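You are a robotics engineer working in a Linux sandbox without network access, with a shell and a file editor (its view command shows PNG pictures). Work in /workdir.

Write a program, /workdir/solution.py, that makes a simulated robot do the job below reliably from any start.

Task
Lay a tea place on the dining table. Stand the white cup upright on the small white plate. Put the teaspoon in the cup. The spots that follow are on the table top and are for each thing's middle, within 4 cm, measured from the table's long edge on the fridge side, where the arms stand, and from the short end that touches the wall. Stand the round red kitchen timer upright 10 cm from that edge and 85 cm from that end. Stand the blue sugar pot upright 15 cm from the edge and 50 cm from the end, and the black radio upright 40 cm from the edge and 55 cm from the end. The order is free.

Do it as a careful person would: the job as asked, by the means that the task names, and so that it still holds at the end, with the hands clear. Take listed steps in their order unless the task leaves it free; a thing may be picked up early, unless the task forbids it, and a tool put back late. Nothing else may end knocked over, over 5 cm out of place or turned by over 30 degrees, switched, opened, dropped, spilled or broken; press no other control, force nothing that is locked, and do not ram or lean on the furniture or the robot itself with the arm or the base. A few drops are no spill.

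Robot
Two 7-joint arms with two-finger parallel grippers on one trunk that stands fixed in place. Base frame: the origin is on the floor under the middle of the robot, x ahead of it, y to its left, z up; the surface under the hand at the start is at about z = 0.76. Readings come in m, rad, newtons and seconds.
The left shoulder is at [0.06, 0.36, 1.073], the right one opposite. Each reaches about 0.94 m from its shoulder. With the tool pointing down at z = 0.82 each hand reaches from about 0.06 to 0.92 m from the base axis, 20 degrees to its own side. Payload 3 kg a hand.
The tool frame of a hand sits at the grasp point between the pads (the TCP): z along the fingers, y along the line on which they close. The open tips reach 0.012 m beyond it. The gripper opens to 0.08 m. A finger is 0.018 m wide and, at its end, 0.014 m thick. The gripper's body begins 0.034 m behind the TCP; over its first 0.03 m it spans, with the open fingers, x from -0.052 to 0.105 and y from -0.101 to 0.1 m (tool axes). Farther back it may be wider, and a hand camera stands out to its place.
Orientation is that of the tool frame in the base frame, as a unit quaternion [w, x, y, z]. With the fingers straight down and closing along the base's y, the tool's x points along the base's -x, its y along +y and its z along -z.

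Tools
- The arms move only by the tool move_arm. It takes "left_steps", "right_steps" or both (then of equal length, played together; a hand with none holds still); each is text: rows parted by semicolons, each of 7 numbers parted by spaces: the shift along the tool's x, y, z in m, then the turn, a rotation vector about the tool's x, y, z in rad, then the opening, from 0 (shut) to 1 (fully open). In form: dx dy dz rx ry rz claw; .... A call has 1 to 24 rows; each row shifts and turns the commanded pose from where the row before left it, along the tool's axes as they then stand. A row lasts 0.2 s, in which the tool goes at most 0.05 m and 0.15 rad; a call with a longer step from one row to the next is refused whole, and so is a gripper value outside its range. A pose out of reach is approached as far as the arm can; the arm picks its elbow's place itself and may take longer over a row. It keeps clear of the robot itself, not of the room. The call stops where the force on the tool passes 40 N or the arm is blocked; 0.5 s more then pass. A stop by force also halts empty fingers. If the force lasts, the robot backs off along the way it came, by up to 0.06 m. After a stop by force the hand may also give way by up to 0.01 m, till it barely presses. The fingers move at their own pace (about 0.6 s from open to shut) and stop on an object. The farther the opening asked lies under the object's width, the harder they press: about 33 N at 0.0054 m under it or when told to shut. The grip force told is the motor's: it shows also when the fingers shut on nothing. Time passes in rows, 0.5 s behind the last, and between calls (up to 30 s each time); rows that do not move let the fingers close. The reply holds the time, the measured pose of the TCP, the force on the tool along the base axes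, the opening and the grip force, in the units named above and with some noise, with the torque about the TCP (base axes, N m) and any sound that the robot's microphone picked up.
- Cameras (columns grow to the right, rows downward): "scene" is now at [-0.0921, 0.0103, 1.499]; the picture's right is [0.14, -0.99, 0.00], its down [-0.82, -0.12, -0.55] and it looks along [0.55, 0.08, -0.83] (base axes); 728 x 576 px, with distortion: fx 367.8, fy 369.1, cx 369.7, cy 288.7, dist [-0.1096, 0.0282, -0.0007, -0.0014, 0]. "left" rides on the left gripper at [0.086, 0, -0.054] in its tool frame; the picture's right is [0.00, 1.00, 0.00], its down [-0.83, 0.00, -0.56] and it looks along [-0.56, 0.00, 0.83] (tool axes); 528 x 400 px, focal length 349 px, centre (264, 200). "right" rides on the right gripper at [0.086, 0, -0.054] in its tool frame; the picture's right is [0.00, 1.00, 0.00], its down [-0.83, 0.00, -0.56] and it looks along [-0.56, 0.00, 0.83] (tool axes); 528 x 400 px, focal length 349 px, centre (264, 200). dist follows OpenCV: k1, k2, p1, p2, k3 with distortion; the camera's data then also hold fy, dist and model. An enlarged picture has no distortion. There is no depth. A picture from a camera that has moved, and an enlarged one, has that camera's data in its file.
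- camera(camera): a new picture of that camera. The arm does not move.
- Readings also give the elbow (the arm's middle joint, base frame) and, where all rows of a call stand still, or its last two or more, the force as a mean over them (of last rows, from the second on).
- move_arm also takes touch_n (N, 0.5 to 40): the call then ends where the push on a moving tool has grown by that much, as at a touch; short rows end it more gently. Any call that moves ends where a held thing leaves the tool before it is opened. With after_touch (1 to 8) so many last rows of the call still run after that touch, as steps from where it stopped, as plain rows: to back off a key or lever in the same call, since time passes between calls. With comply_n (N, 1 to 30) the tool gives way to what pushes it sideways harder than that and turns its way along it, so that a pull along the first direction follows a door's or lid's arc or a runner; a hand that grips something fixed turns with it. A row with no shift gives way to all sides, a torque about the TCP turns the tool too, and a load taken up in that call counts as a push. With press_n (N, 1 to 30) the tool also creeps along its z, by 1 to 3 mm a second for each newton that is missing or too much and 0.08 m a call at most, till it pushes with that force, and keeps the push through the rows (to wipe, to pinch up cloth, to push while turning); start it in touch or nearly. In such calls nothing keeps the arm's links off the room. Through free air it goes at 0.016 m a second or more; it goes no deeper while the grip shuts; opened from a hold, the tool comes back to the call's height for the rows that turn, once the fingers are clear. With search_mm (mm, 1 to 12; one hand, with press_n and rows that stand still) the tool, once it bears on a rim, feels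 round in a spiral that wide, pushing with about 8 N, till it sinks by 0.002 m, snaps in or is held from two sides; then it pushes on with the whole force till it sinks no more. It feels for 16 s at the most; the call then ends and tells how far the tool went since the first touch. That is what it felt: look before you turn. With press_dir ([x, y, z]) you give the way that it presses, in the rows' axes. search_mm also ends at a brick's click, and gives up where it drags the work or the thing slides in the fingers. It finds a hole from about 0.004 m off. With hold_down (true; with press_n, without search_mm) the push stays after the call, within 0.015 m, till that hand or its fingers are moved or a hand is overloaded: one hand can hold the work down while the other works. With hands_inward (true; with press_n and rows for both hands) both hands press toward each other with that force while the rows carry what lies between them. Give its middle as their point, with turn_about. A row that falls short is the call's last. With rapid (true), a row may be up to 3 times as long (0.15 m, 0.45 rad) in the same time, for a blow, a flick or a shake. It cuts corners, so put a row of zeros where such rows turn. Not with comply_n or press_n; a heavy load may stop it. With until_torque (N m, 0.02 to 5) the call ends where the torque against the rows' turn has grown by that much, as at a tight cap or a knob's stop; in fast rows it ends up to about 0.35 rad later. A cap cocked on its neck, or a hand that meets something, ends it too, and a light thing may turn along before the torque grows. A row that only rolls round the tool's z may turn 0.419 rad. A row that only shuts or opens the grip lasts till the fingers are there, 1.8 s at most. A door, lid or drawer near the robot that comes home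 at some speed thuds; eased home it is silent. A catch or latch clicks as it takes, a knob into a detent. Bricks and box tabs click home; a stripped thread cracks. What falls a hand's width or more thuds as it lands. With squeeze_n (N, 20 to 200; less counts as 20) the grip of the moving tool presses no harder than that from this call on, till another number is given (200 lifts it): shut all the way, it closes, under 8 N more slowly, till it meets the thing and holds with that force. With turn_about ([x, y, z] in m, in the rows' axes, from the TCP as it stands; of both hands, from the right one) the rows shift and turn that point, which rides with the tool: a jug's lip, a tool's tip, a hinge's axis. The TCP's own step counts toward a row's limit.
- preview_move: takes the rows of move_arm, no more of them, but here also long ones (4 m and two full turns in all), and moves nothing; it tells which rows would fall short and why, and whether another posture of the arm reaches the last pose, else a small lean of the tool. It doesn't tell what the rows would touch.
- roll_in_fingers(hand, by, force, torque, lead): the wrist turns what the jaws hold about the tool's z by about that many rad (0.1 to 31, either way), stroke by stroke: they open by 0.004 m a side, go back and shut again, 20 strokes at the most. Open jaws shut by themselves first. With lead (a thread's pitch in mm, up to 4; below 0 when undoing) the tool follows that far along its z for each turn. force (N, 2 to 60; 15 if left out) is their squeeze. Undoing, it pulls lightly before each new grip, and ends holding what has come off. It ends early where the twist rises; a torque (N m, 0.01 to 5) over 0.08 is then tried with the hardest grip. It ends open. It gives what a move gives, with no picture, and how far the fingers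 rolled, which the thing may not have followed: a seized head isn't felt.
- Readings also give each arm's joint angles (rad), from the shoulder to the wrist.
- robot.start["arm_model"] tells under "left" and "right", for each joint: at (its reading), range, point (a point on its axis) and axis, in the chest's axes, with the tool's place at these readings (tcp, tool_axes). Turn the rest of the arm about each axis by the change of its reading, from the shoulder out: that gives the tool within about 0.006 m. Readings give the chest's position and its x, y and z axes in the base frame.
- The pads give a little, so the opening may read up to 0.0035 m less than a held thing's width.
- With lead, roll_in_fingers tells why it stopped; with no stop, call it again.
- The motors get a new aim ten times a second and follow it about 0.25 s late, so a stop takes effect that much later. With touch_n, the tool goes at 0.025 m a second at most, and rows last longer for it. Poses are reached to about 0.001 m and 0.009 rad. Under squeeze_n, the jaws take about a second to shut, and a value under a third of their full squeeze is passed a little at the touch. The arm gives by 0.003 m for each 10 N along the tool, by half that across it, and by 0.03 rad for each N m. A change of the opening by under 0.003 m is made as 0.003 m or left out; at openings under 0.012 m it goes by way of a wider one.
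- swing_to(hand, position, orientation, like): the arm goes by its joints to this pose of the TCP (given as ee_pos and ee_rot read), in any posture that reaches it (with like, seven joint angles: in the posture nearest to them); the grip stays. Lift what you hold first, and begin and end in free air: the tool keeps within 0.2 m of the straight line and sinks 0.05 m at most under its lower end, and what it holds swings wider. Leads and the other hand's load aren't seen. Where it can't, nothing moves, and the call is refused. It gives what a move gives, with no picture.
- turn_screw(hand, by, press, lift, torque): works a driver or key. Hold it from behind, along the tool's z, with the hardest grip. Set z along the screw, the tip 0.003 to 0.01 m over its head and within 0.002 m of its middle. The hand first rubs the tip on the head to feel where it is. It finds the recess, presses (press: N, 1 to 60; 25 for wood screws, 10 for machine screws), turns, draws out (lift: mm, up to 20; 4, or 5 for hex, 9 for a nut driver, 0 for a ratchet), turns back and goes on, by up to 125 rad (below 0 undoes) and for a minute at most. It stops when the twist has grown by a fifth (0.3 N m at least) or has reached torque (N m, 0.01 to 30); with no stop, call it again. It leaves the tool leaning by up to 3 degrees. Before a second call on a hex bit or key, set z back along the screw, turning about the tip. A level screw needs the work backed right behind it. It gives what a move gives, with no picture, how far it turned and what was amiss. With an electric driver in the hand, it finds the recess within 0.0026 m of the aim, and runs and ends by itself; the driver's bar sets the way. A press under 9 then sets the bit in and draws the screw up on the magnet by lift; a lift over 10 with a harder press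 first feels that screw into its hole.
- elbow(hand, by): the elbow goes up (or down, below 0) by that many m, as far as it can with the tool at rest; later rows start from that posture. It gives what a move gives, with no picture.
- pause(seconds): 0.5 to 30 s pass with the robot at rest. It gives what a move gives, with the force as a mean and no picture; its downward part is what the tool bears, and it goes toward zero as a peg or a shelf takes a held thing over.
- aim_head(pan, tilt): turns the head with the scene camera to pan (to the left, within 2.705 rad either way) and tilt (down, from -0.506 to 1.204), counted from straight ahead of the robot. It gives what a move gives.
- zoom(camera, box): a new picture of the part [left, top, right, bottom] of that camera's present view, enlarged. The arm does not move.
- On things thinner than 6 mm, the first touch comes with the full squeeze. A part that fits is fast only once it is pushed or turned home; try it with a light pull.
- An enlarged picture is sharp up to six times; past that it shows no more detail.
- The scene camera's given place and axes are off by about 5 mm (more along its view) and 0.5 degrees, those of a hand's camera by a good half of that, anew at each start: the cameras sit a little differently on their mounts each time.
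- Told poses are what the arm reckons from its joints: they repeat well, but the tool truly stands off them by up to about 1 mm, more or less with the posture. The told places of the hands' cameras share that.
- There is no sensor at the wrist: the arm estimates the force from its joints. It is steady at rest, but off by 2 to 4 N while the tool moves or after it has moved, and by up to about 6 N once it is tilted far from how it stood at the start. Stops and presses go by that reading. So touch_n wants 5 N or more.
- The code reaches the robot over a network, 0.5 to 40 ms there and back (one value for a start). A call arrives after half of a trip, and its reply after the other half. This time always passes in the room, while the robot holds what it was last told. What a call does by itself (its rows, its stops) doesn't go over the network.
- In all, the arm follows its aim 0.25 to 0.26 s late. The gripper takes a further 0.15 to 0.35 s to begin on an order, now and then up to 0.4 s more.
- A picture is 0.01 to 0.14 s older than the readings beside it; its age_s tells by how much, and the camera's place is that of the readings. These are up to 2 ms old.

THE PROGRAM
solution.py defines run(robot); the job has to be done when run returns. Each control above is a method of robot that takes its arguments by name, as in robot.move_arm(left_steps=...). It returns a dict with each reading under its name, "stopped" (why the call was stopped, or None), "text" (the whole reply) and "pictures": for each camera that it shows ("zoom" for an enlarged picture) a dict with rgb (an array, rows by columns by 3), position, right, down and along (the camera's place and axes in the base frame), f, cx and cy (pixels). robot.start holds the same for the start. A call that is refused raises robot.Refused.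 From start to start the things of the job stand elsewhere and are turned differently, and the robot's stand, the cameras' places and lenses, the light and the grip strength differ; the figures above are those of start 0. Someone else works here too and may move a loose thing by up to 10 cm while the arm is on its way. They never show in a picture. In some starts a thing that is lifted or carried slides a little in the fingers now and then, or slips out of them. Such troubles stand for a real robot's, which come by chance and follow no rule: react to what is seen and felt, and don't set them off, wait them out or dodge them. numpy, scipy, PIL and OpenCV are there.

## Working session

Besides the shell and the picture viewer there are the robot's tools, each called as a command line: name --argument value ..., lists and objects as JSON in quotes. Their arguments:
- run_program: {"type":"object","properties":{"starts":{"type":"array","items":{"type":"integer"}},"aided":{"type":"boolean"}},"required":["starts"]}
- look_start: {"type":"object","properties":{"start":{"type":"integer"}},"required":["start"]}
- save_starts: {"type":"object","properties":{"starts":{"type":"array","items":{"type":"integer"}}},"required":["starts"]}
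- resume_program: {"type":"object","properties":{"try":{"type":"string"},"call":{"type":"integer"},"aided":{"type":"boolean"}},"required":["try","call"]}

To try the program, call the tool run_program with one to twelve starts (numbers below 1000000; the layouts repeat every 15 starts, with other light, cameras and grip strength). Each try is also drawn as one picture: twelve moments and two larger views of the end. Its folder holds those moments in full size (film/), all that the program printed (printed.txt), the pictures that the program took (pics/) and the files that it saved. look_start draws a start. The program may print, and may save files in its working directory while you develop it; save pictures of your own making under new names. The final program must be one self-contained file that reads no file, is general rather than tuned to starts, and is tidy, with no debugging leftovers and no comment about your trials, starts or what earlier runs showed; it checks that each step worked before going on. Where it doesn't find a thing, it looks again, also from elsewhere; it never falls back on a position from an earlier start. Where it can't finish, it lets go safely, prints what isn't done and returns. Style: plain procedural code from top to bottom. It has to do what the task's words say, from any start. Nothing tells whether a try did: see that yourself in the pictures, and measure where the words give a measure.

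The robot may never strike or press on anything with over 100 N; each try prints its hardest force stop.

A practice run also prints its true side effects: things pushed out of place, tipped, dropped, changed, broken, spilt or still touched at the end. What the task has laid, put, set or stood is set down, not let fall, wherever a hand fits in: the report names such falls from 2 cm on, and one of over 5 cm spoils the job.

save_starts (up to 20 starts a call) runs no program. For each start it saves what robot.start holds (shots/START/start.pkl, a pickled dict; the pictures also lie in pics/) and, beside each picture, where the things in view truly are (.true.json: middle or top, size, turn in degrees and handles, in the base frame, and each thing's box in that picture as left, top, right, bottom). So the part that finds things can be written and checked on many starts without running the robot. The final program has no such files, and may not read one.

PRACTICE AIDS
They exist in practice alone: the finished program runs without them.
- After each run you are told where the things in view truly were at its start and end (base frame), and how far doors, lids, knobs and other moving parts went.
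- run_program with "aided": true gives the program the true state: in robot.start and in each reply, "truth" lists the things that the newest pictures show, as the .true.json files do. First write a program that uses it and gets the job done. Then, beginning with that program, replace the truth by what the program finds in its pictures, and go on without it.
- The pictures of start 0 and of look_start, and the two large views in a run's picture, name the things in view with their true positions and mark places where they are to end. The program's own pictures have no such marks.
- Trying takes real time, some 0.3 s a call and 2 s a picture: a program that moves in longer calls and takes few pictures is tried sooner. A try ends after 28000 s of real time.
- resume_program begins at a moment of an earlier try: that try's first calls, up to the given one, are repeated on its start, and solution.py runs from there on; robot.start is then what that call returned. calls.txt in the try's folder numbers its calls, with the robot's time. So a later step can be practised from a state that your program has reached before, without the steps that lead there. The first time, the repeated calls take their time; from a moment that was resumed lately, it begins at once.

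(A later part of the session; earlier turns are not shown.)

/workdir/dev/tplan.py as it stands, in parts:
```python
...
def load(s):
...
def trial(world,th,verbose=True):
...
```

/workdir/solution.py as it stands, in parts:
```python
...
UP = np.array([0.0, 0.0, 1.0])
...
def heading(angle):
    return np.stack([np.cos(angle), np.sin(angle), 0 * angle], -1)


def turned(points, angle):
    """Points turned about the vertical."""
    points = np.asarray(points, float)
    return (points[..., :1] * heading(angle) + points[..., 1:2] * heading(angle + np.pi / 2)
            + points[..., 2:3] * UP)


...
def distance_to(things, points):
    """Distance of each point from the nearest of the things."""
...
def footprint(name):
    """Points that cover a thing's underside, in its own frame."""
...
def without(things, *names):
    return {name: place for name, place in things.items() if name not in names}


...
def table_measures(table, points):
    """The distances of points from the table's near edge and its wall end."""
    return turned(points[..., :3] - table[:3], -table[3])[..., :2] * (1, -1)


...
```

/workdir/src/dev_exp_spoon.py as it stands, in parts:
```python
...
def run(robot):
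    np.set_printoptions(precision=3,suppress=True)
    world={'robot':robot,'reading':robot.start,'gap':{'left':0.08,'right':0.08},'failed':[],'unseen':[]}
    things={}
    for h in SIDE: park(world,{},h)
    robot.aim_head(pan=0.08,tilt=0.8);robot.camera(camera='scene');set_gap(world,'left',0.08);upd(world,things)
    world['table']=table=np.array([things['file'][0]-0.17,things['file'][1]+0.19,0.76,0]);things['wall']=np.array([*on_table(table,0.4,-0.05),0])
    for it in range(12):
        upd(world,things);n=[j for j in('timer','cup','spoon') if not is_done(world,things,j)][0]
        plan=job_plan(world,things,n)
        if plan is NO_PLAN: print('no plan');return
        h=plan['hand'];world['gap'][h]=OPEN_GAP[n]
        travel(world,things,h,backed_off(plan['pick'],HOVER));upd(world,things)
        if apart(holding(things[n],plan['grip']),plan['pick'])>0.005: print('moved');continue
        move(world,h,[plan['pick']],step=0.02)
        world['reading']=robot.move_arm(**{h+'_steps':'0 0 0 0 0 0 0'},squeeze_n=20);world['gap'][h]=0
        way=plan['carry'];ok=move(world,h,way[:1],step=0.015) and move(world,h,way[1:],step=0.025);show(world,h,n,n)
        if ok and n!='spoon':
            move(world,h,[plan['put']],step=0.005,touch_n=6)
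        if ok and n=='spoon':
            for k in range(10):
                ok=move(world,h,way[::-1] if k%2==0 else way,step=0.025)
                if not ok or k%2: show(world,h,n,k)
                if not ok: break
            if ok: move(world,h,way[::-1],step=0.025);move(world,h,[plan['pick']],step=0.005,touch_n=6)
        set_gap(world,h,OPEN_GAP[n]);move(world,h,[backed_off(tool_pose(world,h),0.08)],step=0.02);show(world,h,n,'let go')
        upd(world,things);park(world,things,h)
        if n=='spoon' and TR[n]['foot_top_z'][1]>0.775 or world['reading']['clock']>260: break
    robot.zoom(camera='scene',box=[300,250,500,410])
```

```bash
cd /workdir && cat src/e_model.py src/f_find.py
```

```text
# ---------------------------------------------------------------- what things look like
# A model holds probes in the thing's own frame. An edge probe is a point, its stretch of the edge and the normals
# of the two faces that meet there: it shows where just one of them faces the camera. A colour probe is a point
# and the normal of its face.

def circle(radius, height, count=48):
    return radius * heading(np.arange(count + 1) * 2 * np.pi / count) + height * UP


def edge_probes(starts, ends, first_normals, second_normals):
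    probes = []
    for start, end, first, second in zip(*np.broadcast_arrays(starts, ends, first_normals, second_normals)):
        count = int(np.linalg.norm(end - start) / 0.004) + 1
        probes += [(start + (k + 0.5) / count * (end - start), (end - start) / count, first, second) for k in range(count)]
    return np.array(probes)


def crease(points, normals=UP):
    """A line that shows from the side to which the normals point."""
    points = np.array(points, float)
    return edge_probes(points[:-1], points[1:], np.broadcast_to(normals, points.shape)[1:], np.zeros(3))


def outline(points):
    """The outline of the convex body round these points."""
    hull = ConvexHull(points)
    face, corner = np.nonzero(hull.neighbors > np.arange(len(hull.simplices))[:, None])
    starts, ends = (hull.points[hull.simplices[face, (corner + k) % 3]] for k in (1, 2))
    first, second = hull.equations[face, :3], hull.equations[hull.neighbors[face, corner], :3]
    bent = (first * second).sum(-1) < 0.9999
    return edge_probes(starts[bent], ends[bent], first[bent], second[bent])


def round_outline(*profile):
    return outline(np.vstack([circle(radius, height)[1:] for radius, height in profile]))


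def rounded_box(middle, half_sizes, radius):
    ball = np.vstack([circle(np.cos(rise), np.sin(rise), 16)[1:] for rise in np.linspace(-1.5, 1.5, 9)])
    return outline(middle + np.sign(ball + 1e-9) * (np.array(half_sizes) - radius) + radius * ball)


def tube(profile, radius, y=0):
    """The outline of a rod that is bent through these points (x, z)."""
    points, probes = np.insert(np.array(profile, float), 1, y, axis=1), []
    for start, end in zip(points[:-1], points[1:]):
        normals = circle(1, 0, 12)[:, :2] @ [unit(np.cross(end - start, (0, 1, 0))), (0, 1, 0)]
        out = radius * unit(normals[:-1] + normals[1:])
        probes.append(edge_probes(start + out, end + out, normals[:-1], normals[1:]))
    return np.vstack(probes)


def patch(points, normals=UP):
    return np.stack(np.broadcast_arrays(np.array(points, float), normals), 1)


def box_patches(middle, half_sizes, inset):
    """Colour probes on the four sides of a box."""
    grid = np.array([point for point in itertools.product((-1, -0.5, 0, 0.5, 1), repeat=3)
                     if (abs(point[0]) == 1) != (abs(point[1]) == 1) and abs(point[2]) < 1])
    normals = np.trunc(grid)
    return patch(middle + grid * (np.array(half_sizes) - inset) + inset * normals, normals)


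def marble_border(start, end, inward):
    """A line along which the table's marble meets its wooden rim."""
    line, inward = np.linspace(start, end, 60), np.array(inward)
    return {"edge": [crease([start, end])], "wood": [patch(line - 0.005 * inward)], "dark": [patch(line + 0.008 * inward)]}


def make_models():
    out = circle(1, 0, 16)
    shaft = [(0.026, 0.0035, 0.004), (-0.0705, 0.006, 0.003), (-0.0705, -0.006, 0.003), (0.026, -0.0035, 0.004)]
    bowl = circle(1, 0, 24) * (0.0225, 0.0145, 0) + (0.048, 0, 0.0065)
    loop = [(0.0395 + 0.027 * np.sin(angle), 0.0395 + 0.022 * np.cos(angle)) for angle in np.linspace(-0.1, 3.24, 10)]
    bar = [(0.072, 0.1865), (0.0825, 0.182), (0.0885, 0.1725), (0.0885, 0.155)]
    grille = [(x, -0.045, z) for x, z in ((-0.111, 0.029), (0.02, 0.029), (0.02, 0.14), (-0.111, 0.14), (-0.111, 0.029))]
    case = (0, 0, 0.083), (0.129, 0.043, 0.072)
    leaning = [(x, side * width, z + thickness) for x, width, z in ((0.012, 0.004, 0.053), (0.058, 0.006, 0.117))
               for side in (-1, 1) for thickness in (-0.001, 0.003)]
    models = {
        "cup": {"edge": [round_outline((0.0265, 0), (0.031, 0.0045), (0.033, 0.0705)), crease(circle(0.029, 0.0705))],
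                "white": [patch(circle(0.031, 0.0705, 24))]},
        "handle": {"edge": [tube(loop, 0.0055)], "white": [patch(np.insert(loop, 1, 0, axis=1))]},
        "plate": {"edge": [crease(circle(radius, 0.02)) for radius in (0.075, 0.0705, 0.066)],
                  "white": [patch(circle(0.055, 0.016, 24))], "green": [patch(circle(0.068, 0.02, 32))]},
        "timer": {"edge": [round_outline((0.031, 0.0045), (0.031, 0.0525), (0.027, 0.0595), (0.0205, 0.0615))]
                  + [crease(circle(0.031, height), circle(1, 0)) for height in (0.036, 0.051)],
                  "red": [patch(circle(0.008, 0.062, 6)), patch(circle(0.022, 0.061, 12))]},
        "pot": {"edge": [round_outline((0.063, 0), (0.066, 0.0075), (0.068, 0.0855)), crease(circle(0.0625, 0.0855))],
                "blue": [patch(circle(0.065, 0.0855, 24)), patch(circle(0.067, 0.05, 16), out)]},
        "radio": {"edge": [rounded_box(*case, 0.018)], "grey": [box_patches(*case, 0.01)],
                  "edge of fittings": [tube([(-x, z) for x, z in bar[::-1]] + bar, 0.005), crease(grille, (0, -1, 0)),
                                       tube([(-0.1045, 0.159), (0.0765, 0.159)], 0.0025, 0.0305)]},
        "spoon": {"edge": [crease(shaft), crease(shaft, -UP)], "edge of bowl": [crease(bowl), crease(bowl, -UP)]},
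        "stirrer": {"edge": [outline(leaning)]},
        "file": {"edge": [rounded_box((0, 0, 0.155), (0.11, 0.04, 0.155), 0.006)],
                 "red": [box_patches((0, 0, 0.08), (0.11, 0.04, 0.08), 0)]},
        "long edge": marble_border((0.019, -0.05, 0), (0.019, -1.2, 0), (1, 0, 0)),
        "wall end": marble_border((0.04, -0.013, 0), (0.70, -0.013, 0), (0, -1, 0)),
    }
    return {name: {cue: np.vstack(parts) for cue, parts in model.items()} for name, model in models.items()}


MODELS = make_models()


def own_axes(place):
    """A thing's axes as rows; a fifth value of its place tips its x downward."""
    tip = place[4] if len(place) > 4 else 0
    return turned([(np.cos(tip), 0, -np.sin(tip)), (0, 1, 0), (np.sin(tip), 0, np.cos(tip))], place[3])


def showing(view, name, place, cue, things):
    """The probes of a thing that face the camera and that no other thing hides, in the base frame."""
    probes, axes = MODELS[name][cue], own_axes(place)
    sight = (view["position"] - place[:3]) @ axes.T - probes[:, 0]
    facing = np.einsum("nki,ni->nk", probes[:, -2:], sight) > 0
    chosen = np.nonzero(facing[:, 0] != facing[:, 1] if "edge" in cue else facing[:, 1])[0]
    if "edge" in cue:
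        along = np.cumsum(np.linalg.norm(np.cross(probes[chosen, 1], unit(sight[chosen])), axis=1))
        spacing = max(0.003, along.max(initial=0) / 120)
        chosen = chosen[np.diff(along // spacing, prepend=0) > 0]
    points, stretches = place[:3] + probes[chosen, 0] @ axes, probes[chosen, 1] @ axes
    rays = points[:, None] + np.linspace(0.01, 0.45, 32)[:, None] * (view["position"] - points)[:, None]
    free = (distance_to(things, rays) > 0.005).all(-1)
    return points[free], stretches[free]


# ---------------------------------------------------------------- finding things

def ramp(values, low, high):
    return np.clip((values - low) / (high - low), 0, 1)


def colour_map(rgb, cue):
    """How well each pixel fits a colour, from 0 to 1."""
    red, green, blue = np.moveaxis(rgb + 8, -1, 0)
    if cue == "red":
        return ramp(1 - green / red, 0.42, 0.56) * ramp(blue / green, 0.45, 0.62)
    if cue == "blue":
        return ramp(1 - red / blue, -0.12, 0.12) * ramp(blue, 50, 100)
    if cue == "green":
        return ramp(green ** 2 / (red * blue), 1.05, 1.3)
    if cue == "white":
        return ramp(green, 70, 140) * ramp(red / blue, 0.7, 0.85) * ramp(blue / red, 0.45, 0.6)
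    if cue == "grey":
        return ramp(red, 190, 130) * ramp(blue / red, 0.5, 0.7)
    if cue == "wood":
        return ramp(1 - blue / red, 0.25, 0.45)
    return ramp(red, 130, 80)


def edge_map(rgb):
    """The direction of edges, as (cos, sin) of twice the gradient's angle, large where they stand out."""
    smooth = cv2.GaussianBlur(np.log(rgb + 25), (0, 0), 0.6)
    dx, dy = (cv2.Sobel(smooth, cv2.CV_32F, *order) / 8 for order in ((1, 0), (0, 1)))
    xx, yy, xy = (cv2.GaussianBlur((a * b).mean(-1), (0, 0), 0.6) for a, b in ((dx, dx), (dy, dy), (dx, dy)))
    field = np.dstack([xx - yy, 2 * xy])
    around = cv2.GaussianBlur(xx + yy, (0, 0), 3) + 0.012 ** 2
    return field / (np.linalg.norm(field, axis=-1) + around)[..., None]


def cue_map(view, cue, shrink):
    """A cue over the shrunken picture in two channels; the third is 1 where the robot is not in the way."""
    if (cue, shrink) not in view["cues"]:
        rgb = cv2.resize(view["rgb"].astype(np.float32), None, fx=1 / shrink, fy=1 / shrink, interpolation=cv2.INTER_AREA)
        free = np.ones(rgb.shape[:2], np.float32)
        for ball in view["robot"]:
            depth = (ball[:3] - view["position"]) @ view["axes"][2]
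            if depth > 1.5 * ball[3]:
                middle = np.round(project(view, ball[:3]) / shrink).astype(int)
                cv2.circle(free, tuple(middle.tolist()), int(view["f"] * ball[3] / depth / shrink), 0, -1)
        values = edge_map(rgb) if cue == "edge" else np.dstack([colour_map(rgb, cue), 0 * free])
        view["cues"][cue, shrink] = np.dstack([values * free[..., None], free]).astype(np.float32)
    return view["cues"][cue, shrink]


def evidence(view, name, cue, place, shifts, step, things):
    """For each shift of a place: the sum of a cue over the thing's probes, and how many of them are in sight."""
    points, stretches = showing(view, name, place, cue, things)
    local = ((points - view["position"]) @ view["axes"].T).astype(np.float32)
    ahead = local[:, 2] > 0.03
    if not ahead.any():
        return np.zeros((2, len(shifts)))
    local, points, stretches = local[ahead], points[ahead], stretches[ahead]
    shrink = 2 ** int(np.clip(np.round(np.log2(0.4 * step * view["f"] / np.median(local[:, 2]))), 0, 4))
    moved = local.T[:, None] + (view["axes"] @ shifts.T).astype(np.float32)[..., None]
    columns, rows = (moved[k] / np.maximum(moved[2], 0.01) * np.float32(view["f"] / shrink)
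                     + np.float32((view["centre"][k] + 0.5) / shrink - 0.5) for k in (0, 1))
    samples = cv2.remap(cue_map(view, cue.split()[0], shrink), columns, rows, cv2.INTER_LINEAR)
    weights = np.zeros((len(points), 3, 2), np.float32)
    weights[:, 0, 0] = weights[:, 2, 1] = 1
    if "edge" in cue:
        du, dv = unit(project(view, points + 0.01 * stretches) - project(view, points)).T
        weights[:, :2, 0] = np.c_[dv * dv - du * du, -2 * du * dv]
    return (samples.reshape(len(shifts), -1) @ weights.reshape(-1, 2)).T


def fit_scores(views, name, place, shifts, step, things):
    """How well the views show a thing at each shift of a place: its edges, weighed by its colours."""
    edges, colours = [], []
    for cue in MODELS[name]:
        total, count = sum(evidence(view, name, cue, place, shifts, step, things) for view in views)
        if "edge" in cue:
            edges.append(np.maximum(total + 1.5, 0.01) / (count + 15))
        else:
            colours.append(0.2 + 0.8 * (total + 0.7) / (count + 1))
    return np.prod(edges, axis=0) ** (1 / len(edges)) * np.prod(colours, axis=0)


def grid_of(step, *counts):
    """Points a step apart, so many to either side of zero along x, y and z."""
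    return step * np.array(list(itertools.product(*(range(-count, count + 1) for count in counts))), float)


def beside(things, name):
    """The things that may hide a thing; the cup and the spoon in it count as one."""
    return without(things, name, *(("cup", "stirrer") if name in ("cup", "stirrer") else ()))


def all_turns(place, count):
    return [np.r_[place[:3], place[3] + turn] for turn in np.arange(count) * 2 * np.pi / count]


def score_of(fit):
    return fit[0]


def best_fit(views, name, places, shifts, step, things):
    """The best score among all shifts of these places, and the place that has it."""
    scores = np.array([fit_scores(views, name, place, shifts, step, things) for place in places])
    which, where = np.unravel_index(scores.argmax(), scores.shape)
    return scores[which, where], shifted(places[which], shifts[where])


def refined(views, name, place, things, steps=(0.005, *FINE_STEPS), heights=0):
    """The best fit near a place, found in ever finer steps: its score and its place."""
    for step in steps:
        turns = np.arange(-2, 3) * step / TURN_ARM[name] if name in TURN_ARM else [0]
        places = [place + turn * (np.arange(len(place)) == 3) for turn in turns]
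        score, place = best_fit(views, name, places, grid_of(step, 3, 3, heights), step, things)
    return score, place


def rough_fit(views, name, middle, reach, things):
    """The best fit, in any turn, on the free table round a place."""
    grid = grid_of(0.008, *[round(reach / 0.008)] * 2, 0)
    room = distance_to(without(things, "plate") if name == "cup" else things, middle[:3] + grid)
    shifts = grid[room >= min(BLOCKS[name][0][3] - 0.01, room.max())]
    return best_fit(views, name, all_turns(middle, 44 if name in TURN_ARM else 1), shifts, 0.008, {})


def turn_fit(views, name, cup, things):
    """The best fit of what stands out from a cup, at any turn about it."""
    return best_fit(views, name, all_turns(cup, 90), grid_of(0.0015, 1, 1, 1), 0.002, beside(things, "cup"))


def best_of(views, name, fits, things):
    """The best of some fits; a radio is tried both ways round, a cup is set on the plate and turned by its handle."""
    score, place = max(fits, key=score_of)
    if name == "radio":
        flipped = refined(views, name, all_turns(place, 2)[1], beside(things, name), FINE_STEPS)
        score, place = max((score, place), flipped, key=score_of)
    if name == "cup":
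        place[2] = TABLE_Z + PLATE_FLOOR * ("plate" in things and apart(place, things["plate"]) < 0.04)
        score, place = refined(views, name, place, beside(things, name), FINE_STEPS)
        handle_score, handle = turn_fit(views, "handle", place, things)
        if handle_score > GOOD_FIT["handle"] and "stirrer" not in things:
            place[3] = handle[3]
    return score, place


def fit_in_place(views, name, things):
    return refined(views, name, things[name], beside(things, name), FINE_STEPS[1:])


def fit_nearby(views, name, things):
    """The best fit of a thing at or near its known place."""
    known, others = things[name], beside(things, name)
    rough = rough_fit(views, name, known, 0.11, others)[1]
    fits = [refined(views, name, known, others, FINE_STEPS), refined(views, name, rough, others)]
    score, place = best_of(views, name, fits, things)
    halves = 2 if name in ("radio", "file") else 1
    place[3] = known[3] + wrap(halves * (place[3] - known[3])) / halves
    return score, place


def fit_anywhere(views, name, table, things):
    """The best fit of a thing anywhere on the table."""
    tiles = itertools.product(np.linspace(0.12, 0.61, 4), np.linspace(0.12, 1.42, 9))
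    rough = sorted((rough_fit(views, name, np.r_[on_table(table, *tile), 0], 0.08, things) for tile in tiles), key=score_of)
    return best_of(views, name, [refined(views, name, place, things) for _, place in rough[-6:]], things)


def find_table(views, things):
    """The table's near corner at the wall and its turn, from its long edge and its end; None if either doesn't show."""
    guesses = [np.array([0.35, 0.7, TABLE_Z, turn]) for turn in np.arange(-15, 16) * 0.015]
    _, corner = best_fit(views, "long edge", guesses, grid_of(0.006, 40, 0, 0), 0.006, things)
    edge_score, corner = refined(views, "long edge", corner, things)
    for step, count in ((0.005, 60), (0.001, 8)):
        end_score, corner = best_fit(views, "wall end", [corner], turned(grid_of(step, 0, count, 0), corner[3]), step, things)
    return corner if min(edge_score, end_score) > 0.15 else None
```

```bash
cd /workdir && cat src/g_look.py src/h_job.py src/dev_wrap.py dev/tplan.py dev/calls.py dev/moves.py
```

```text
# ---------------------------------------------------------------- keeping track of the table

def scan(world, things, poses):
    """Pictures of the table from above, by both hands' cameras."""
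    views = []
    for hand, side in SIDE.items():
        world["gap"][hand] = 0.08
        for pose in poses:
            if travel(world, things, hand, np.multiply(pose, (1, side, 1, side, side, 1))):
                views.append(hand_view(world, hand))
        if not park(world, things, hand):
            break
    return views


def find(world, things, views, name, share):
    """Looks for a thing all over the table, for the spoon also in the cup, and notes where it is."""
    score, place = fit_anywhere(views, name, world["table"], things)
    if name == "spoon" and score < GOOD_FIT[name] and "cup" in things:
        upright = turn_fit(views, "stirrer", things["cup"], things)
        if upright[0] > share * GOOD_FIT["stirrer"]:
            name, (score, place) = "stirrer", upright
    if score > share * GOOD_FIT[name]:
        things[name] = place
    return name in things


def forms_of(names):
    return names + ["stirrer"] * ("spoon" in names)


def search(world, things, views, names):
    """Finds the named things afresh, from more places if need be. What stays unseen keeps its last place."""
    last = {name: things.pop(name) for name in forms_of(names) if name in things}
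    names = [name for name in names if not find(world, things, views, name, 1)]
    if names:
        views = views + scan(world, {**last, **things}, WIDER_SCANS)
        names = [name for name in names if not find(world, things, views, name, FAIR)]
    things.update({name: last[name] for name in forms_of(names) if name in last})
    world["unseen"] = names


def differs(first, second):
    return apart(first, second) > 0.012 or abs(wrap(first[3] - second[3])) > 0.3


def confirm(things, views, name):
    """Whether the pictures show a thing where it should be; its place is then made more exact."""
    if name == "spoon" and "stirrer" in things:
        return fit_in_place(views, "stirrer", things)[0] > GOOD_FIT["stirrer"]
    if name not in things:
        return False
    score, place = fit_nearby(views, name, things)
    if score < GOOD_FIT[name] or differs(place, things[name]):
        return False
    things[name] = place
    return True


def has_moved(things, views, name):
    """Whether a thing shows clearly better somewhere else than at its known place."""
    score, place = fit_nearby(views, name, things)
    best_here = fit_in_place(views, name, things)[0]
    return score > max(1.2 * GOOD_FIT[name], 1.3 * best_here) and apart(place, things[name]) > 0.015


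def survey(world, things):
    """Checks all things with the scene camera; the hands look for those that it doesn't confirm."""
    views = overview(world)
    unsure = [name for name in THINGS if name in world["unseen"] or not confirm(things, views, name)]
    if unsure:
        search(world, things, views + scan(world, things, SCANS), unsure)


def take_bearings(world, things):
    """Corrects the cameras, then finds the table and what is on it; False if the table doesn't show."""
    world["reading"] = world["robot"].aim_head(pan=0.08, tilt=0.8)
    world["scene"] = as_view(world, "scene", world["robot"].camera(camera="scene")["pictures"]["scene"])
    views = overview(world) + scan(world, things, SCANS)
    world["mount errors"] = mount_errors(views)
    views = [corrected(view, world["mount errors"][view["camera"]]) for view in views]
    for poses in ([], WIDER_SCANS):
        views += scan(world, things, poses)
        find(world, things, views, "file", FAIR)
        table = find_table(views, things)
        if table is not None:
            world["table"] = table
            things["wall"] = np.r_[on_table(table, 0.4, -0.05), table[3]]
            search(world, things, views, [name for name in THINGS if name not in things])
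            return True
    return False


# ---------------------------------------------------------------- handling things

def shows_in_place(things, views, name):
    return fit_in_place(views, name, things)[0] > min(FAIR * GOOD_FIT[name], 0.15)


def reach_for(world, things, plan):
    """Brings the open fingers round a thing, looking on the way; False if the table is no longer as planned."""
    name, hand = plan["name"], plan["hand"]
    world["gap"][hand] = OPEN_GAP[name]
    if not travel(world, things, hand, backed_off(plan["pick"], HOVER)):
        return False
    raise_elbow(world, hand)
    score, place = fit_nearby(close_views(world, hand, things[name]), name, things)
    if score < FAIR * GOOD_FIT[name] or differs(place, things[name]):
        return False
    things[name] = place
    pick = plan["pick"] = in_twist_range(hand, holding(place, plan["grip"]))
    if not move(world, hand, [backed_off(pick, HOVER), backed_off(pick, NEAR[name])], step=0.02):
        return False
    views = [hand_view(world, hand)]
    if not shows_in_place(things, views, name) or has_moved(things, views, name):
        return False
    move(world, hand, [pick], step=0.02, touch_n=7)
    if np.linalg.norm(tool_pose(world, hand)[:3] - pick[:3]) > 0.004:
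        return False
    views = [hand_view(world, hand)] + overview(world)
    return shows_in_place(things, views[:1], name) and not any(
        has_moved(things, views, other) for other in THINGS[1:] if other in things)


def holds(world, plan):
    least, most = HELD_GAP[plan["name"]]
    return least < finger_gap(world, plan["hand"]) < most and world["reading"][plan["hand"] + "_grasp_force"] > 10


def held_fits(world, things, plan, views, changes, steps):
    """The fits of the held thing with each of these changes of its grip."""
    name, pose = plan["name"], tool_pose(world, plan["hand"])
    return [refined(views, name, held_place(pose, plan["grip"] + change), without(things, name), steps, 1)
            for change in changes]


def sits_well(world, things, plan):
    """Whether the lifted thing has not slid down; a pot's sideways shift in the fingers goes into the plan."""
    name, hand = plan["name"], plan["hand"]
    slides = [(0, 0, slide, 0, 0, 0) for slide in (0, 0.012, 0.018, 0.024, 0.030, 0.036)]
    (score, place), *slid = held_fits(world, things, plan, [hand_view(world, hand)], slides, FINE_STEPS)
    if name == "pot" and score > FAIR * GOOD_FIT[name]:
        pose = tool_pose(world, hand)
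        offset = (held_place(pose, plan["grip"]) - place)[:3] * (1, 1, 0)
        plan["put"] = shifted(plan["put"], turned(offset, plan["put"][3] - pose[3]))
    return max(slid, key=score_of)[0] < max(1.4 * score, FAIR * GOOD_FIT[name])


def aim_spoon(world, things, plan, views):
    """Makes up for the spoon's droop in the fingers; False if it droops too far or the hand would have no room."""
    droops = np.arange(-5, 11) * 0.06
    changes = np.outer(-np.cos(plan["grip"][3]) * droops, (0, 0, 0, 0, 0, 1))
    scores = [score for score, _ in held_fits(world, things, plan, views, changes, FINE_STEPS[1:])]
    best = np.argmax(scores * np.where(droops == 0, 1.25, 1))
    planned, real = (with_tool(plan["put"], in_hand(plan["grip"] + change, SPOON_TIP[None]))[0]
                     for change in (0, changes[best]))
    plan["put"] = shifted(plan["put"], planned - real)
    room, strain = clearance(plan["hand"], plan["put"], OPEN_GAP["spoon"], without(things, "spoon"))
    return abs(droops[best]) < 0.4 and room > 0.003 and np.isfinite(strain)


def carry(world, things, plan):
    """Lifts the gripped thing and takes it above its place; False if anything is amiss on the way or there."""
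    name, hand = plan["name"], plan["hand"]
    way = carry_way(world, things, plan, plan["pick"])
    if not way or not move(world, hand, way[:1], step=0.015) or not holds(world, plan):
        return False
    if name in ("cup", "timer", "pot") and not sits_well(world, things, plan):
        return False
    if not move(world, hand, way[1:], step=0.025) or not holds(world, plan):
        return False
    raise_elbow(world, hand)
    views = close_views(world, hand, plan["place"])
    now = {**things, name: held_place(tool_pose(world, hand), plan["grip"])}
    neighbours = [other for other in THINGS[1:] if other in without(things, name) and apart(now[other], plan["place"]) < 0.3]
    if any(has_moved(without(now, "spoon") if name == "spoon" else now, views, other) for other in neighbours):
        return False
    return not plan["in cup"] or aim_spoon(world, things, plan, views)


def lower(world, plan):
    """Lowers the held thing till it stands, the spoon till it is at the cup's floor; False if it doesn't get there."""
    hand, put = plan["hand"], plan["put"]
    if not move(world, hand, [shifted(put, (0.075 if plan["in cup"] else LIFT) * UP)], step=0.015):
        return False
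    for _ in range(4):
        before = tool_pose(world, hand)[2]
        move(world, hand, [shifted(put, (0 if plan["in cup"] else -0.008) * UP)], step=0.005, touch_n=6)
        height = tool_pose(world, hand)[2]
        if not holds(world, plan) or height < put[2] + 0.004 or height > before - 0.003:
            break
    return holds(world, plan) and height < put[2] + 0.035


def put_back(world, things, plan):
    """Sets what the fingers still hold down where it came from, or else right below."""
    hand, back = plan["hand"], {**plan, "in cup": False, "put": plan["pick"]}
    way = carry_way(world, things, back, shifted(tool_pose(world, hand), -LIFT * UP))
    if not way or not move(world, hand, way, step=0.02):
        here = tool_pose(world, hand)
        back["put"] = np.r_[here[:2], plan["pick"][2], here[3:]]
    if finger_gap(world, hand) > EMPTY_GAP:
        lower(world, back)


def let_go(world, plan):
    """Opens fingers that are round something and draws the hand back."""
    hand = plan["hand"]
    if finger_gap(world, hand) > EMPTY_GAP:
        set_gap(world, hand, np.clip(finger_gap(world, hand) + 0.01, OPEN_GAP[plan["name"]], 0.08))
    move(world, hand, [backed_off(tool_pose(world, hand), 0.08)], step=0.02)


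def carry_out(world, things, plan):
    """Tries one planned move and notes where the thing should now be; the hand ends empty."""
    name, hand, pick = plan["name"], plan["hand"], plan["pick"]
    if not reach_for(world, things, plan):
        world["failed"].append((hand, pick))
        if np.linalg.norm(tool_pose(world, hand)[:3] - pick[:3]) < HOVER - 0.02:
            move(world, hand, [backed_off(plan["pick"], HOVER)], step=0.02)
        return
    set_gap(world, hand, 0, squeeze_n=SQUEEZE[name])
    if not holds(world, plan):
        world["failed"].append((hand, pick))
    elif carry(world, things, plan) and lower(world, plan):
        del things[name]
        things.update(after(things, plan))
        world["dropped"].discard(name)
        if plan["in cup"]:
            world["unseen"].append(name)
        elif tool_pose(world, hand)[2] > plan["put"][2] + 0.016:
            world["dropped"].add(name)
    else:
        set_gap(world, hand, 0)
        if finger_gap(world, hand) > EMPTY_GAP:
            put_back(world, things, plan)
        if finger_gap(world, hand) < EMPTY_GAP:
            world["dropped"].add(name)
        x, y, _, yaw, _ = held_place(tool_pose(world, hand), plan["grip"])
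        things[name] = np.array([x, y, TABLE_Z, yaw])
    let_go(world, plan)


# ---------------------------------------------------------------- the job

def choose(world, things):
    """The next move; a thing that fell onto its own spot is set down there anew."""
    again = [job_plan(world, things, name) for name in world["dropped"] if is_done(world, things, name)]
    plan = min(again + [NO_PLAN], key=cost_of)
    return next_plan(world, things) if plan is NO_PLAN else plan


def lay_place(world, things):
    """Plans, moves and looks in turn till nothing is left to do."""
    for _ in range(MOST_MOVES):
        plan = choose(world, things)
        if plan is NO_PLAN:
            return
        if arm_can_follow(world, plan["hand"], plan["approach"] + [plan["pick"]] + plan["carry"] + [plan["put"]]):
            carry_out(world, things, plan)
            if not park(world, things, plan["hand"]):
                return
            survey(world, things)
        else:
            world["failed"].append((plan["hand"], plan["pick"]))


def run(robot):
    world = {"robot": robot, "reading": robot.start, "gap": dict.fromkeys(SIDE, 0.08),
             "mount errors": dict.fromkeys(CAMERAS, np.zeros(6)), "table": np.array([0.3, 0.8, TABLE_Z, 0]),
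             "failed": [], "unseen": [], "dropped": set()}
    things = {}
    if all(park(world, things, hand) for hand in SIDE) and take_bearings(world, things):
        lay_place(world, things)
    left = open_jobs(world, things)
    print("Not done: " + ", ".join(left) if left else "The tea place is laid.")

import time as _time, pickle as _pickle, traceback as _tb
np.set_printoptions(precision=3,suppress=True,linewidth=200)
_NM={'tea cup':'cup','dessert plate':'plate','teaspoon':'spoon','kitchen timer':'timer','sugar pot':'pot','radio':'radio','recipe file':'file'}
_T={};_OUT=[];_STACK=[];_L=[None];_STATES=[]
def _say(*a): _OUT.append('%6.1f '%_L[0].clock+'  '*len(_STACK)+' '.join(str(x) for x in a))
class Logger:
    def __init__(s,r): s.r=r;s.start=r.start;s.Refused=r.Refused;s.log=[];s.clock=0;s.npic=0;s.rec('start',{},r.start)
    def rec(s,n,kw,r):
        if not isinstance(r,dict): s.log.append((n,kw,'/'.join(_STACK),{'text':r}));return
        d={k:v for k,v in r.items() if k!='pictures'};s.clock=r.get('clock',s.clock)
        d['pictures']={c:{k:v for k,v in p.items() if k!='rgb'} for c,p in (r.get('pictures') or {}).items()}
        s.log.append((n,kw,'/'.join(_STACK),d))
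        for t in r.get('truth') or []:
            if t['name'] in _NM:
                m=_NM[t['name']];y=np.radians(t['yaw']);p=np.array([*t['centre'][:2],t['foot_top_z'][0],y])
                if m=='cup': p[:3]-=0.0195*heading(y)
                if m=='file': p[3]-=np.pi/2
                _T[m]=(p,t)
        if r.get('stopped'): _say('#%d STOP'%(len(s.log)-1),r['stopped'][:110])
    def __getattr__(s,n):
        def f(**kw):
            try: r=getattr(s.r,n)(**kw)
            except s.Refused as e: _say('REFUSED',n,str(e)[:200]);raise
            s.rec(n,kw,r);return r
        return f
def _err(name,place):
    if name not in _T: return ''
    p,t=_T[name];d=place[:4]-p
    return 'err %.0f %.0f mm'%(d[0]*1e3,d[1]*1e3)+(' %.0f deg'%np.degrees(wrap(d[3])) if name in('cup','radio','spoon','file') else '')+(' TILT %s'%t['tilt'] if t['tilt']>4 else '')
def _wrap(fn,show=None,pre=None):
    f=globals()[fn]
    def g(*a,**k):
        if pre: pre(*a,**k)
        _STACK.append(fn);t=_time.process_time()
        try: r=f(*a,**k)
        finally: _STACK.pop()
        if show:
            s=show(r,*a,**k)
            if s is not None: _say(fn,s,'(%.0fs)'%(_time.process_time()-t) if _time.process_time()-t>3 else '')
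        return r
    globals()[fn]=g
def _hand(world,h): r=world['reading'];return '%s F%s gap %s grip %s'%(r[h+'_ee_pos'],r[h+'_force'],r[h+'_finger_gap'],r[h+'_grasp_force'])
def _state(world,things,plan=None):
    _STATES.append((len(_L[0].log)-1,{k:v for k,v in world.items() if k not in('robot','scene','reading')},dict(things),plan and dict(plan)))
    _STATES[-1]=_pickle.loads(_pickle.dumps(_STATES[-1]))
_wrap('fit_nearby',lambda r,v,n,th:'#%d %s %.2f %s d=%.0f %s'%(len(_L[0].log)-1,n,r[0],r[1],1e3*apart(r[1],th[n]),_err(n,r[1])))
_wrap('fit_in_place',lambda r,v,n,th:'#%d %s %.2f'%(len(_L[0].log)-1,n,r[0]))
_wrap('fit_anywhere',lambda r,v,n,*a:'%s %.2f %s %s'%(n,r[0],r[1],_err(n,r[1])))
_wrap('turn_fit',lambda r,v,n,*a:'%s %.2f %s'%(n,r[0],r[1]) if n=='stirrer' else None)
_wrap('find_table',lambda r,*a:str(r))
_wrap('mount_errors',lambda r,*a:'')
_wrap('has_moved',lambda r,th,v,n:n+' MOVED' if r else None)
_wrap('confirm',lambda r,th,v,n:None if r else n+' UNSURE')
_wrap('aim_spoon',lambda r,w,th,p,v:'%s put %s %s'%(r,p['put'],_T.get('spoon',(0,{}))[1].get('tilt')))
_wrap('sits_well',lambda r,w,th,p:'%s %s'%(r,_T.get(p['name'],(0,{}))[1].get('foot_top_z')))
_wrap('scan',lambda r,w,th,p:'%d views'%len(r) if len(p) else None)
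_wrap('search',lambda r,w,th,v,n:'%s unseen %s'%(n,w['unseen']))
_wrap('survey',lambda r,w,th:'open %s'%(open_jobs(w,th),),lambda w,th:_state(w,th))
_wrap('take_bearings',lambda r,*a:str(r))
_wrap('travel',lambda r,*a:None if r else 'FAILED')
_wrap('park',lambda r,*a:None if r else 'FAILED')
_wrap('arm_can_follow',lambda r,*a:None if r else 'NO')
_wrap('raise_elbow')
_wrap('choose',lambda r,*a:'NO PLAN' if r is NO_PLAN else 'PLAN %s %s cost %.2f pick %s put %s rise %.3f'%(r['name'],r['hand'],r['cost'],r['pick'],r['put'],r['carry'][0][2]-r['pick'][2]),lambda w,th:_state(w,th))
_wrap('reach_for',lambda r,w,th,p:'%s %s'%(r,_hand(w,p['hand'])),lambda w,th,p:_state(w,th,p))
_wrap('carry',lambda r,w,th,p:'%s %s'%(r,_hand(w,p['hand'])),lambda w,th,p:_state(w,th,p))
_wrap('lower',lambda r,w,p:'%s dz %.0f %s'%(r,1e3*(tool_pose(w,p['hand'])[2]-p['put'][2]),_hand(w,p['hand'])))
_wrap('put_back',lambda r,w,th,p:'PUT BACK')
_wrap('let_go',lambda r,w,p:_hand(w,p['hand']))
_main=run
def run(robot):
    L=_L[0]=Logger(robot)
    try: _main(L)
    except Exception: _OUT.append(_tb.format_exc());print(_OUT[-1][-600:])
    finally:
        _pickle.dump(L.log,open('log.pkl','wb'));_pickle.dump(_STATES,open('states.pkl','wb'));open('out.txt','w').write('\n'.join(_OUT)+'\n')
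        t='\n'.join(_OUT);print('moves',t.count('PLAN ')-t.count('NO PLAN '),'scans',t.count(' views'),'moved',t.count('MOVED'),'back',t.count('PUT BACK'),'cpu %.0f'%_time.process_time())
import sys,time,json
exec(open('src/a_head.py').read()+open('src/b_plan.py').read())
np.set_printoptions(precision=3,suppress=True,linewidth=200)
NM={'tea cup':'cup','dessert plate':'plate','teaspoon':'spoon','kitchen timer':'timer','sugar pot':'pot','radio':'radio','recipe file':'file'}
def load(s):
    th={}
    for c in ['scene','left','right']:
        for t in json.load(open(f'shots/{s}/pics/000_{c}.true.json'))['things']:
            if t['name'] in NM:
                n=NM[t['name']];y=np.radians(t['yaw']);p=np.array([*t['centre'][:2],0.76,y])
                if n=='cup': p[:3]-=0.0195*heading(y)
                if n=='file': p[3]-=np.pi/2
                th[n]=p
    table=np.array([th['file'][0]-0.17,th['file'][1]+0.19,0.76,0])
    th['wall']=np.array([*on_table(table,0.4,-0.05),0])
    return {'table':table,'failed':[]},th
def trial(world,th,verbose=True):
    out=[];T=time.time()
    for k in range(12):
        t=time.time();p=next_plan(world,th)
        if p is NO_PLAN: break
        n=p['name'];h=p['hand'];rise=p['carry'][0][2]-p['pick'][2]
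        if verbose: print(' ',n,h,'cost %.2f'%p['cost'],p['pick'],p['put'],'rise %.3f'%rise,'%.1fs'%(time.time()-t))
        out.append('%s:%s%.1f%s'%(n,h[0],p['cost'],'^%.2f'%rise if rise>0.05 else ''))
        th=after(th,p)
    print(' '.join(out),'| left:',[n for n in JOBS if not is_done(world,th,n)],'%.0fs'%(time.time()-T))
if __name__=='__main__':
  for s in map(int,sys.argv[1:]):
    world,th=load(s);print(s,end=' ');trial(world,th,len(sys.argv)<4)
import pickle,sys
run,name,a,b=sys.argv[1],sys.argv[2],int(sys.argv[3]),int(sys.argv[4])
L=pickle.load(open(run+'/log.pkl','rb'))
for i in range(a,b+1):
    n,kw,tag,r=L[i]
    h='left' if 'left_steps' in kw or kw.get('hand')=='left' else 'right'
    t=[t for t in r.get('truth') or [] if name in t['name'] and 'knob' not in t['name']]
    rows=kw.get(h+'_steps','')
    print(i,n,tag,r.get('clock'),rows.count(';')+1 if rows else '',r.get(h+'_ee_pos'),r.get(h+'_force'),r.get(h+'_finger_gap'),r.get(h+'_grasp_force'),[(x['centre'],x['yaw'],x['tilt'],x['foot_top_z']) for x in t],r.get('sound',''),(r.get('stopped') or '')[:50])
    if len(sys.argv)>5: print(r['text'])
import pickle,sys,numpy as np
for run in sys.argv[1:]:
    L=pickle.load(open(run+'/log.pkl','rb'));T={};o=[]
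    for i,(n,kw,tag,r) in enumerate(L):
        for t in r.get('truth') or []:
            if 'centre' not in t or 'knob' in t['name'] or t['name']=='dial': continue
            c=np.array(t['centre']);p=T.get(t['name'])
            if p is not None and np.linalg.norm((c-p[0])[:2])>0.008 and not any(k in tag for k in('carry','lower','put_back')) and not (tag=='' or 'let_go' in tag) :
                o.append('#%d(prev %d) %s %s %.0fmm'%(i,p[1],tag,t['name'],1e3*np.linalg.norm((c-p[0])[:2])))
            T[t['name']]=(c,i)
    print(run[5:],o)
```

```bash
cd /workdir && cat src/[a-h]_*.py src/dev_wrap.py > solution.py && python -c "import ast;ast.parse(open('solution.py').read())" && ls shots | head -50 | tr '\n' ' ' && cat > dev/tdist.py <<'E'
import sys,time,json
src=open('dev/tplan.py').read().split("if __name__")[0].replace("'failed':[]","'failed':[],'unseen':[]")
exec(src)
def disturb(world,th,rng):
    for _ in range(500):
        n=rng.choice([k for k in ('cup','plate','spoon','timer','pot','radio') if k in th])
        p=th[n].copy();p[:3]+=rng.uniform(0.05,0.10)*heading(np.array(rng.uniform(0,6.283)))
        pts=p[:3]+turned(footprint(n),p[3])
        m=table_measures(world['table'],pts)
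        if distance_to(without(th,n),pts+0.002*UP).min()>0.01 and m.min()>0.02 and m[:,0].max()<0.73:
            th=dict(th);th[n]=p;return th,n
seed=int(sys.argv[1])
for rep in range(int(sys.argv[2])):
  for s in range(15):
    rng=np.random.default_rng(seed*1000+rep*15+s)
    world,th=load(s);th,n=disturb(world,th,rng)
    print(seed*1000+rep*15+s,s,n,th[n],end=' ');trial(world,th,False);sys.stdout.flush()
E
(OMP_NUM_THREADS=1 nohup python dev/tdist.py 1 4 > dev/tdist1.txt 2>&1 &) ; sleep 60; cat dev/tdist1.txt
```

```text
0 1 10 11 12 13 14 2 3 4 5 6 7 8 9 1000 0 plate [ 0.559 -0.124  0.76   1.588] timer:l1.8 cup:r0.4 spoon:l0.8 pot:r0.0 radio:r1.3 | left: [] 13s
1001 1 radio [ 0.752 -0.16   0.76  -1.745] timer:l0.2 pot:r0.0 cup:r0.5 spoon:l1.8 radio:r1.0 | left: [] 11s
1002 2 timer [ 0.821  0.275  0.76  -0.908] timer:l0.2 pot:r0.0 cup:r0.5 spoon:l2.3 radio:r1.1 | left: [] 15s
```

run_program --starts '[24,25]' --aided true

```text
start 24: the program ran to its end; ended at 528 s after 286 calls; force stops 0; side effects: none; picture: runs/017_start24/film.png
truly, at the start (base frame, m): tea cup middle [0.512, -0.144, 0.795], turned -8.0 degrees; dessert plate middle [0.797, -0.049, 0.772], turned 174.0 degrees; teaspoon middle [0.557, 0.212, 0.764], turned 165.0 degrees; kitchen timer middle [0.69, 0.362, 0.777], turned 57.0 degrees; dining table top [0.765, -0.155, 0.76], turned 90.0 degrees; sugar pot middle [0.51, 0.41, 0.803], turned 80.0 degrees; radio middle [0.759, -0.293, 0.856], turned -164.0 degrees; dial middle [0.69, 0.362, 0.808], turned to 0.0 degrees (shut 0.0, open 355.0); radio tuning knob middle [0.65, -0.271, 0.816], turned to 0.0 degrees (shut 0.0, open 270.0); recipe file middle [0.55, 0.57, 0.915], turned 98.0 degrees; radio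 volume knob middle [0.695, -0.258, 0.816], turned to 0.0 degrees (shut 0.0, open 270.0)
truly, at the end (base frame, m): tea cup middle [0.818, -0.045, 0.8], turned 7.0 degrees; dessert plate middle [0.799, -0.049, 0.772], turned 174.0 degrees; teaspoon middle [0.814, -0.056, 0.826], turned 149.0 degrees; kitchen timer middle [0.484, -0.09, 0.777], turned 57.0 degrees; dining table top [0.765, -0.155, 0.76], turned 90.0 degrees; sugar pot middle [0.536, 0.26, 0.803], turned 83.0 degrees; radio middle [0.789, 0.211, 0.856], turned -129.0 degrees; recipe file middle [0.55, 0.57, 0.915], turned 98.0 degrees
truly, parts that move: dial turns from 0 (shut) to 355 (open) degrees: 0 at the start, 0 to 0.1 on the way, 0 at the end; radio tuning knob turns from 0 (shut) to 270 (open) degrees: 0 at the start, 0 to 0 on the way, 0 at the end; radio volume knob turns from 0 (shut) to 270 (open) degrees: 0 at the start, 0 to 0 on the way, 0 at the end
The tea place is laid.
moves 9 scans 5 moved 0 back 0 cpu 281

start 25: the program ran to its end; ended at 417 s after 237 calls; force stops 0; side effects: none; picture: runs/017_start25/film.png
truly, at the start (base frame, m): tea cup middle [0.46, -0.176, 0.795], turned -39.0 degrees; dessert plate middle [0.457, 0.0, 0.772], turned -79.0 degrees; teaspoon middle [0.644, 0.374, 0.764], turned -153.0 degrees; kitchen timer middle [0.488, 0.154, 0.777], turned -164.0 degrees; sugar pot middle [0.439, 0.331, 0.803], turned 94.0 degrees; radio middle [0.681, -0.285, 0.856], turned -81.0 degrees; recipe file middle [0.5, 0.52, 0.915], turned 98.0 degrees; radio volume knob middle [0.639, -0.344, 0.816], turned to 0.0 degrees (shut 0.0, open 270.0); radio tuning knob middle [0.646, -0.391, 0.816], turned to 0.0 degrees (shut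 0.0, open 270.0); dial middle [0.488, 0.154, 0.808], turned to 0.0 degrees (shut 0.0, open 355.0)
truly, at the end (base frame, m): tea cup middle [0.472, -0.012, 0.799], turned -39.0 degrees; dessert plate middle [0.458, 0.0, 0.772], turned -79.0 degrees; teaspoon middle [0.443, 0.009, 0.825], turned -32.0 degrees; kitchen timer middle [0.436, -0.136, 0.777], turned -164.0 degrees; dining table top [0.715, -0.205, 0.76], turned 90.0 degrees; sugar pot middle [0.485, 0.216, 0.803], turned 102.0 degrees; radio middle [0.734, 0.167, 0.856], turned -51.0 degrees; recipe file middle [0.5, 0.52, 0.915], turned 98.0 degrees
truly, parts that move: radio volume knob turns from 0 (shut) to 270 (open) degrees: 0 at the start, 0 to 0 on the way, 0 at the end; radio tuning knob turns from 0 (shut) to 270 (open) degrees: 0 at the start, 0 to 0 on the way, 0 at the end; dial turns from 0 (shut) to 355 (open) degrees: 0 at the start, 0 to 0.7 on the way, 0.6 at the end
The tea place is laid.
moves 7 scans 4 moved 0 back 1 cpu 192
```

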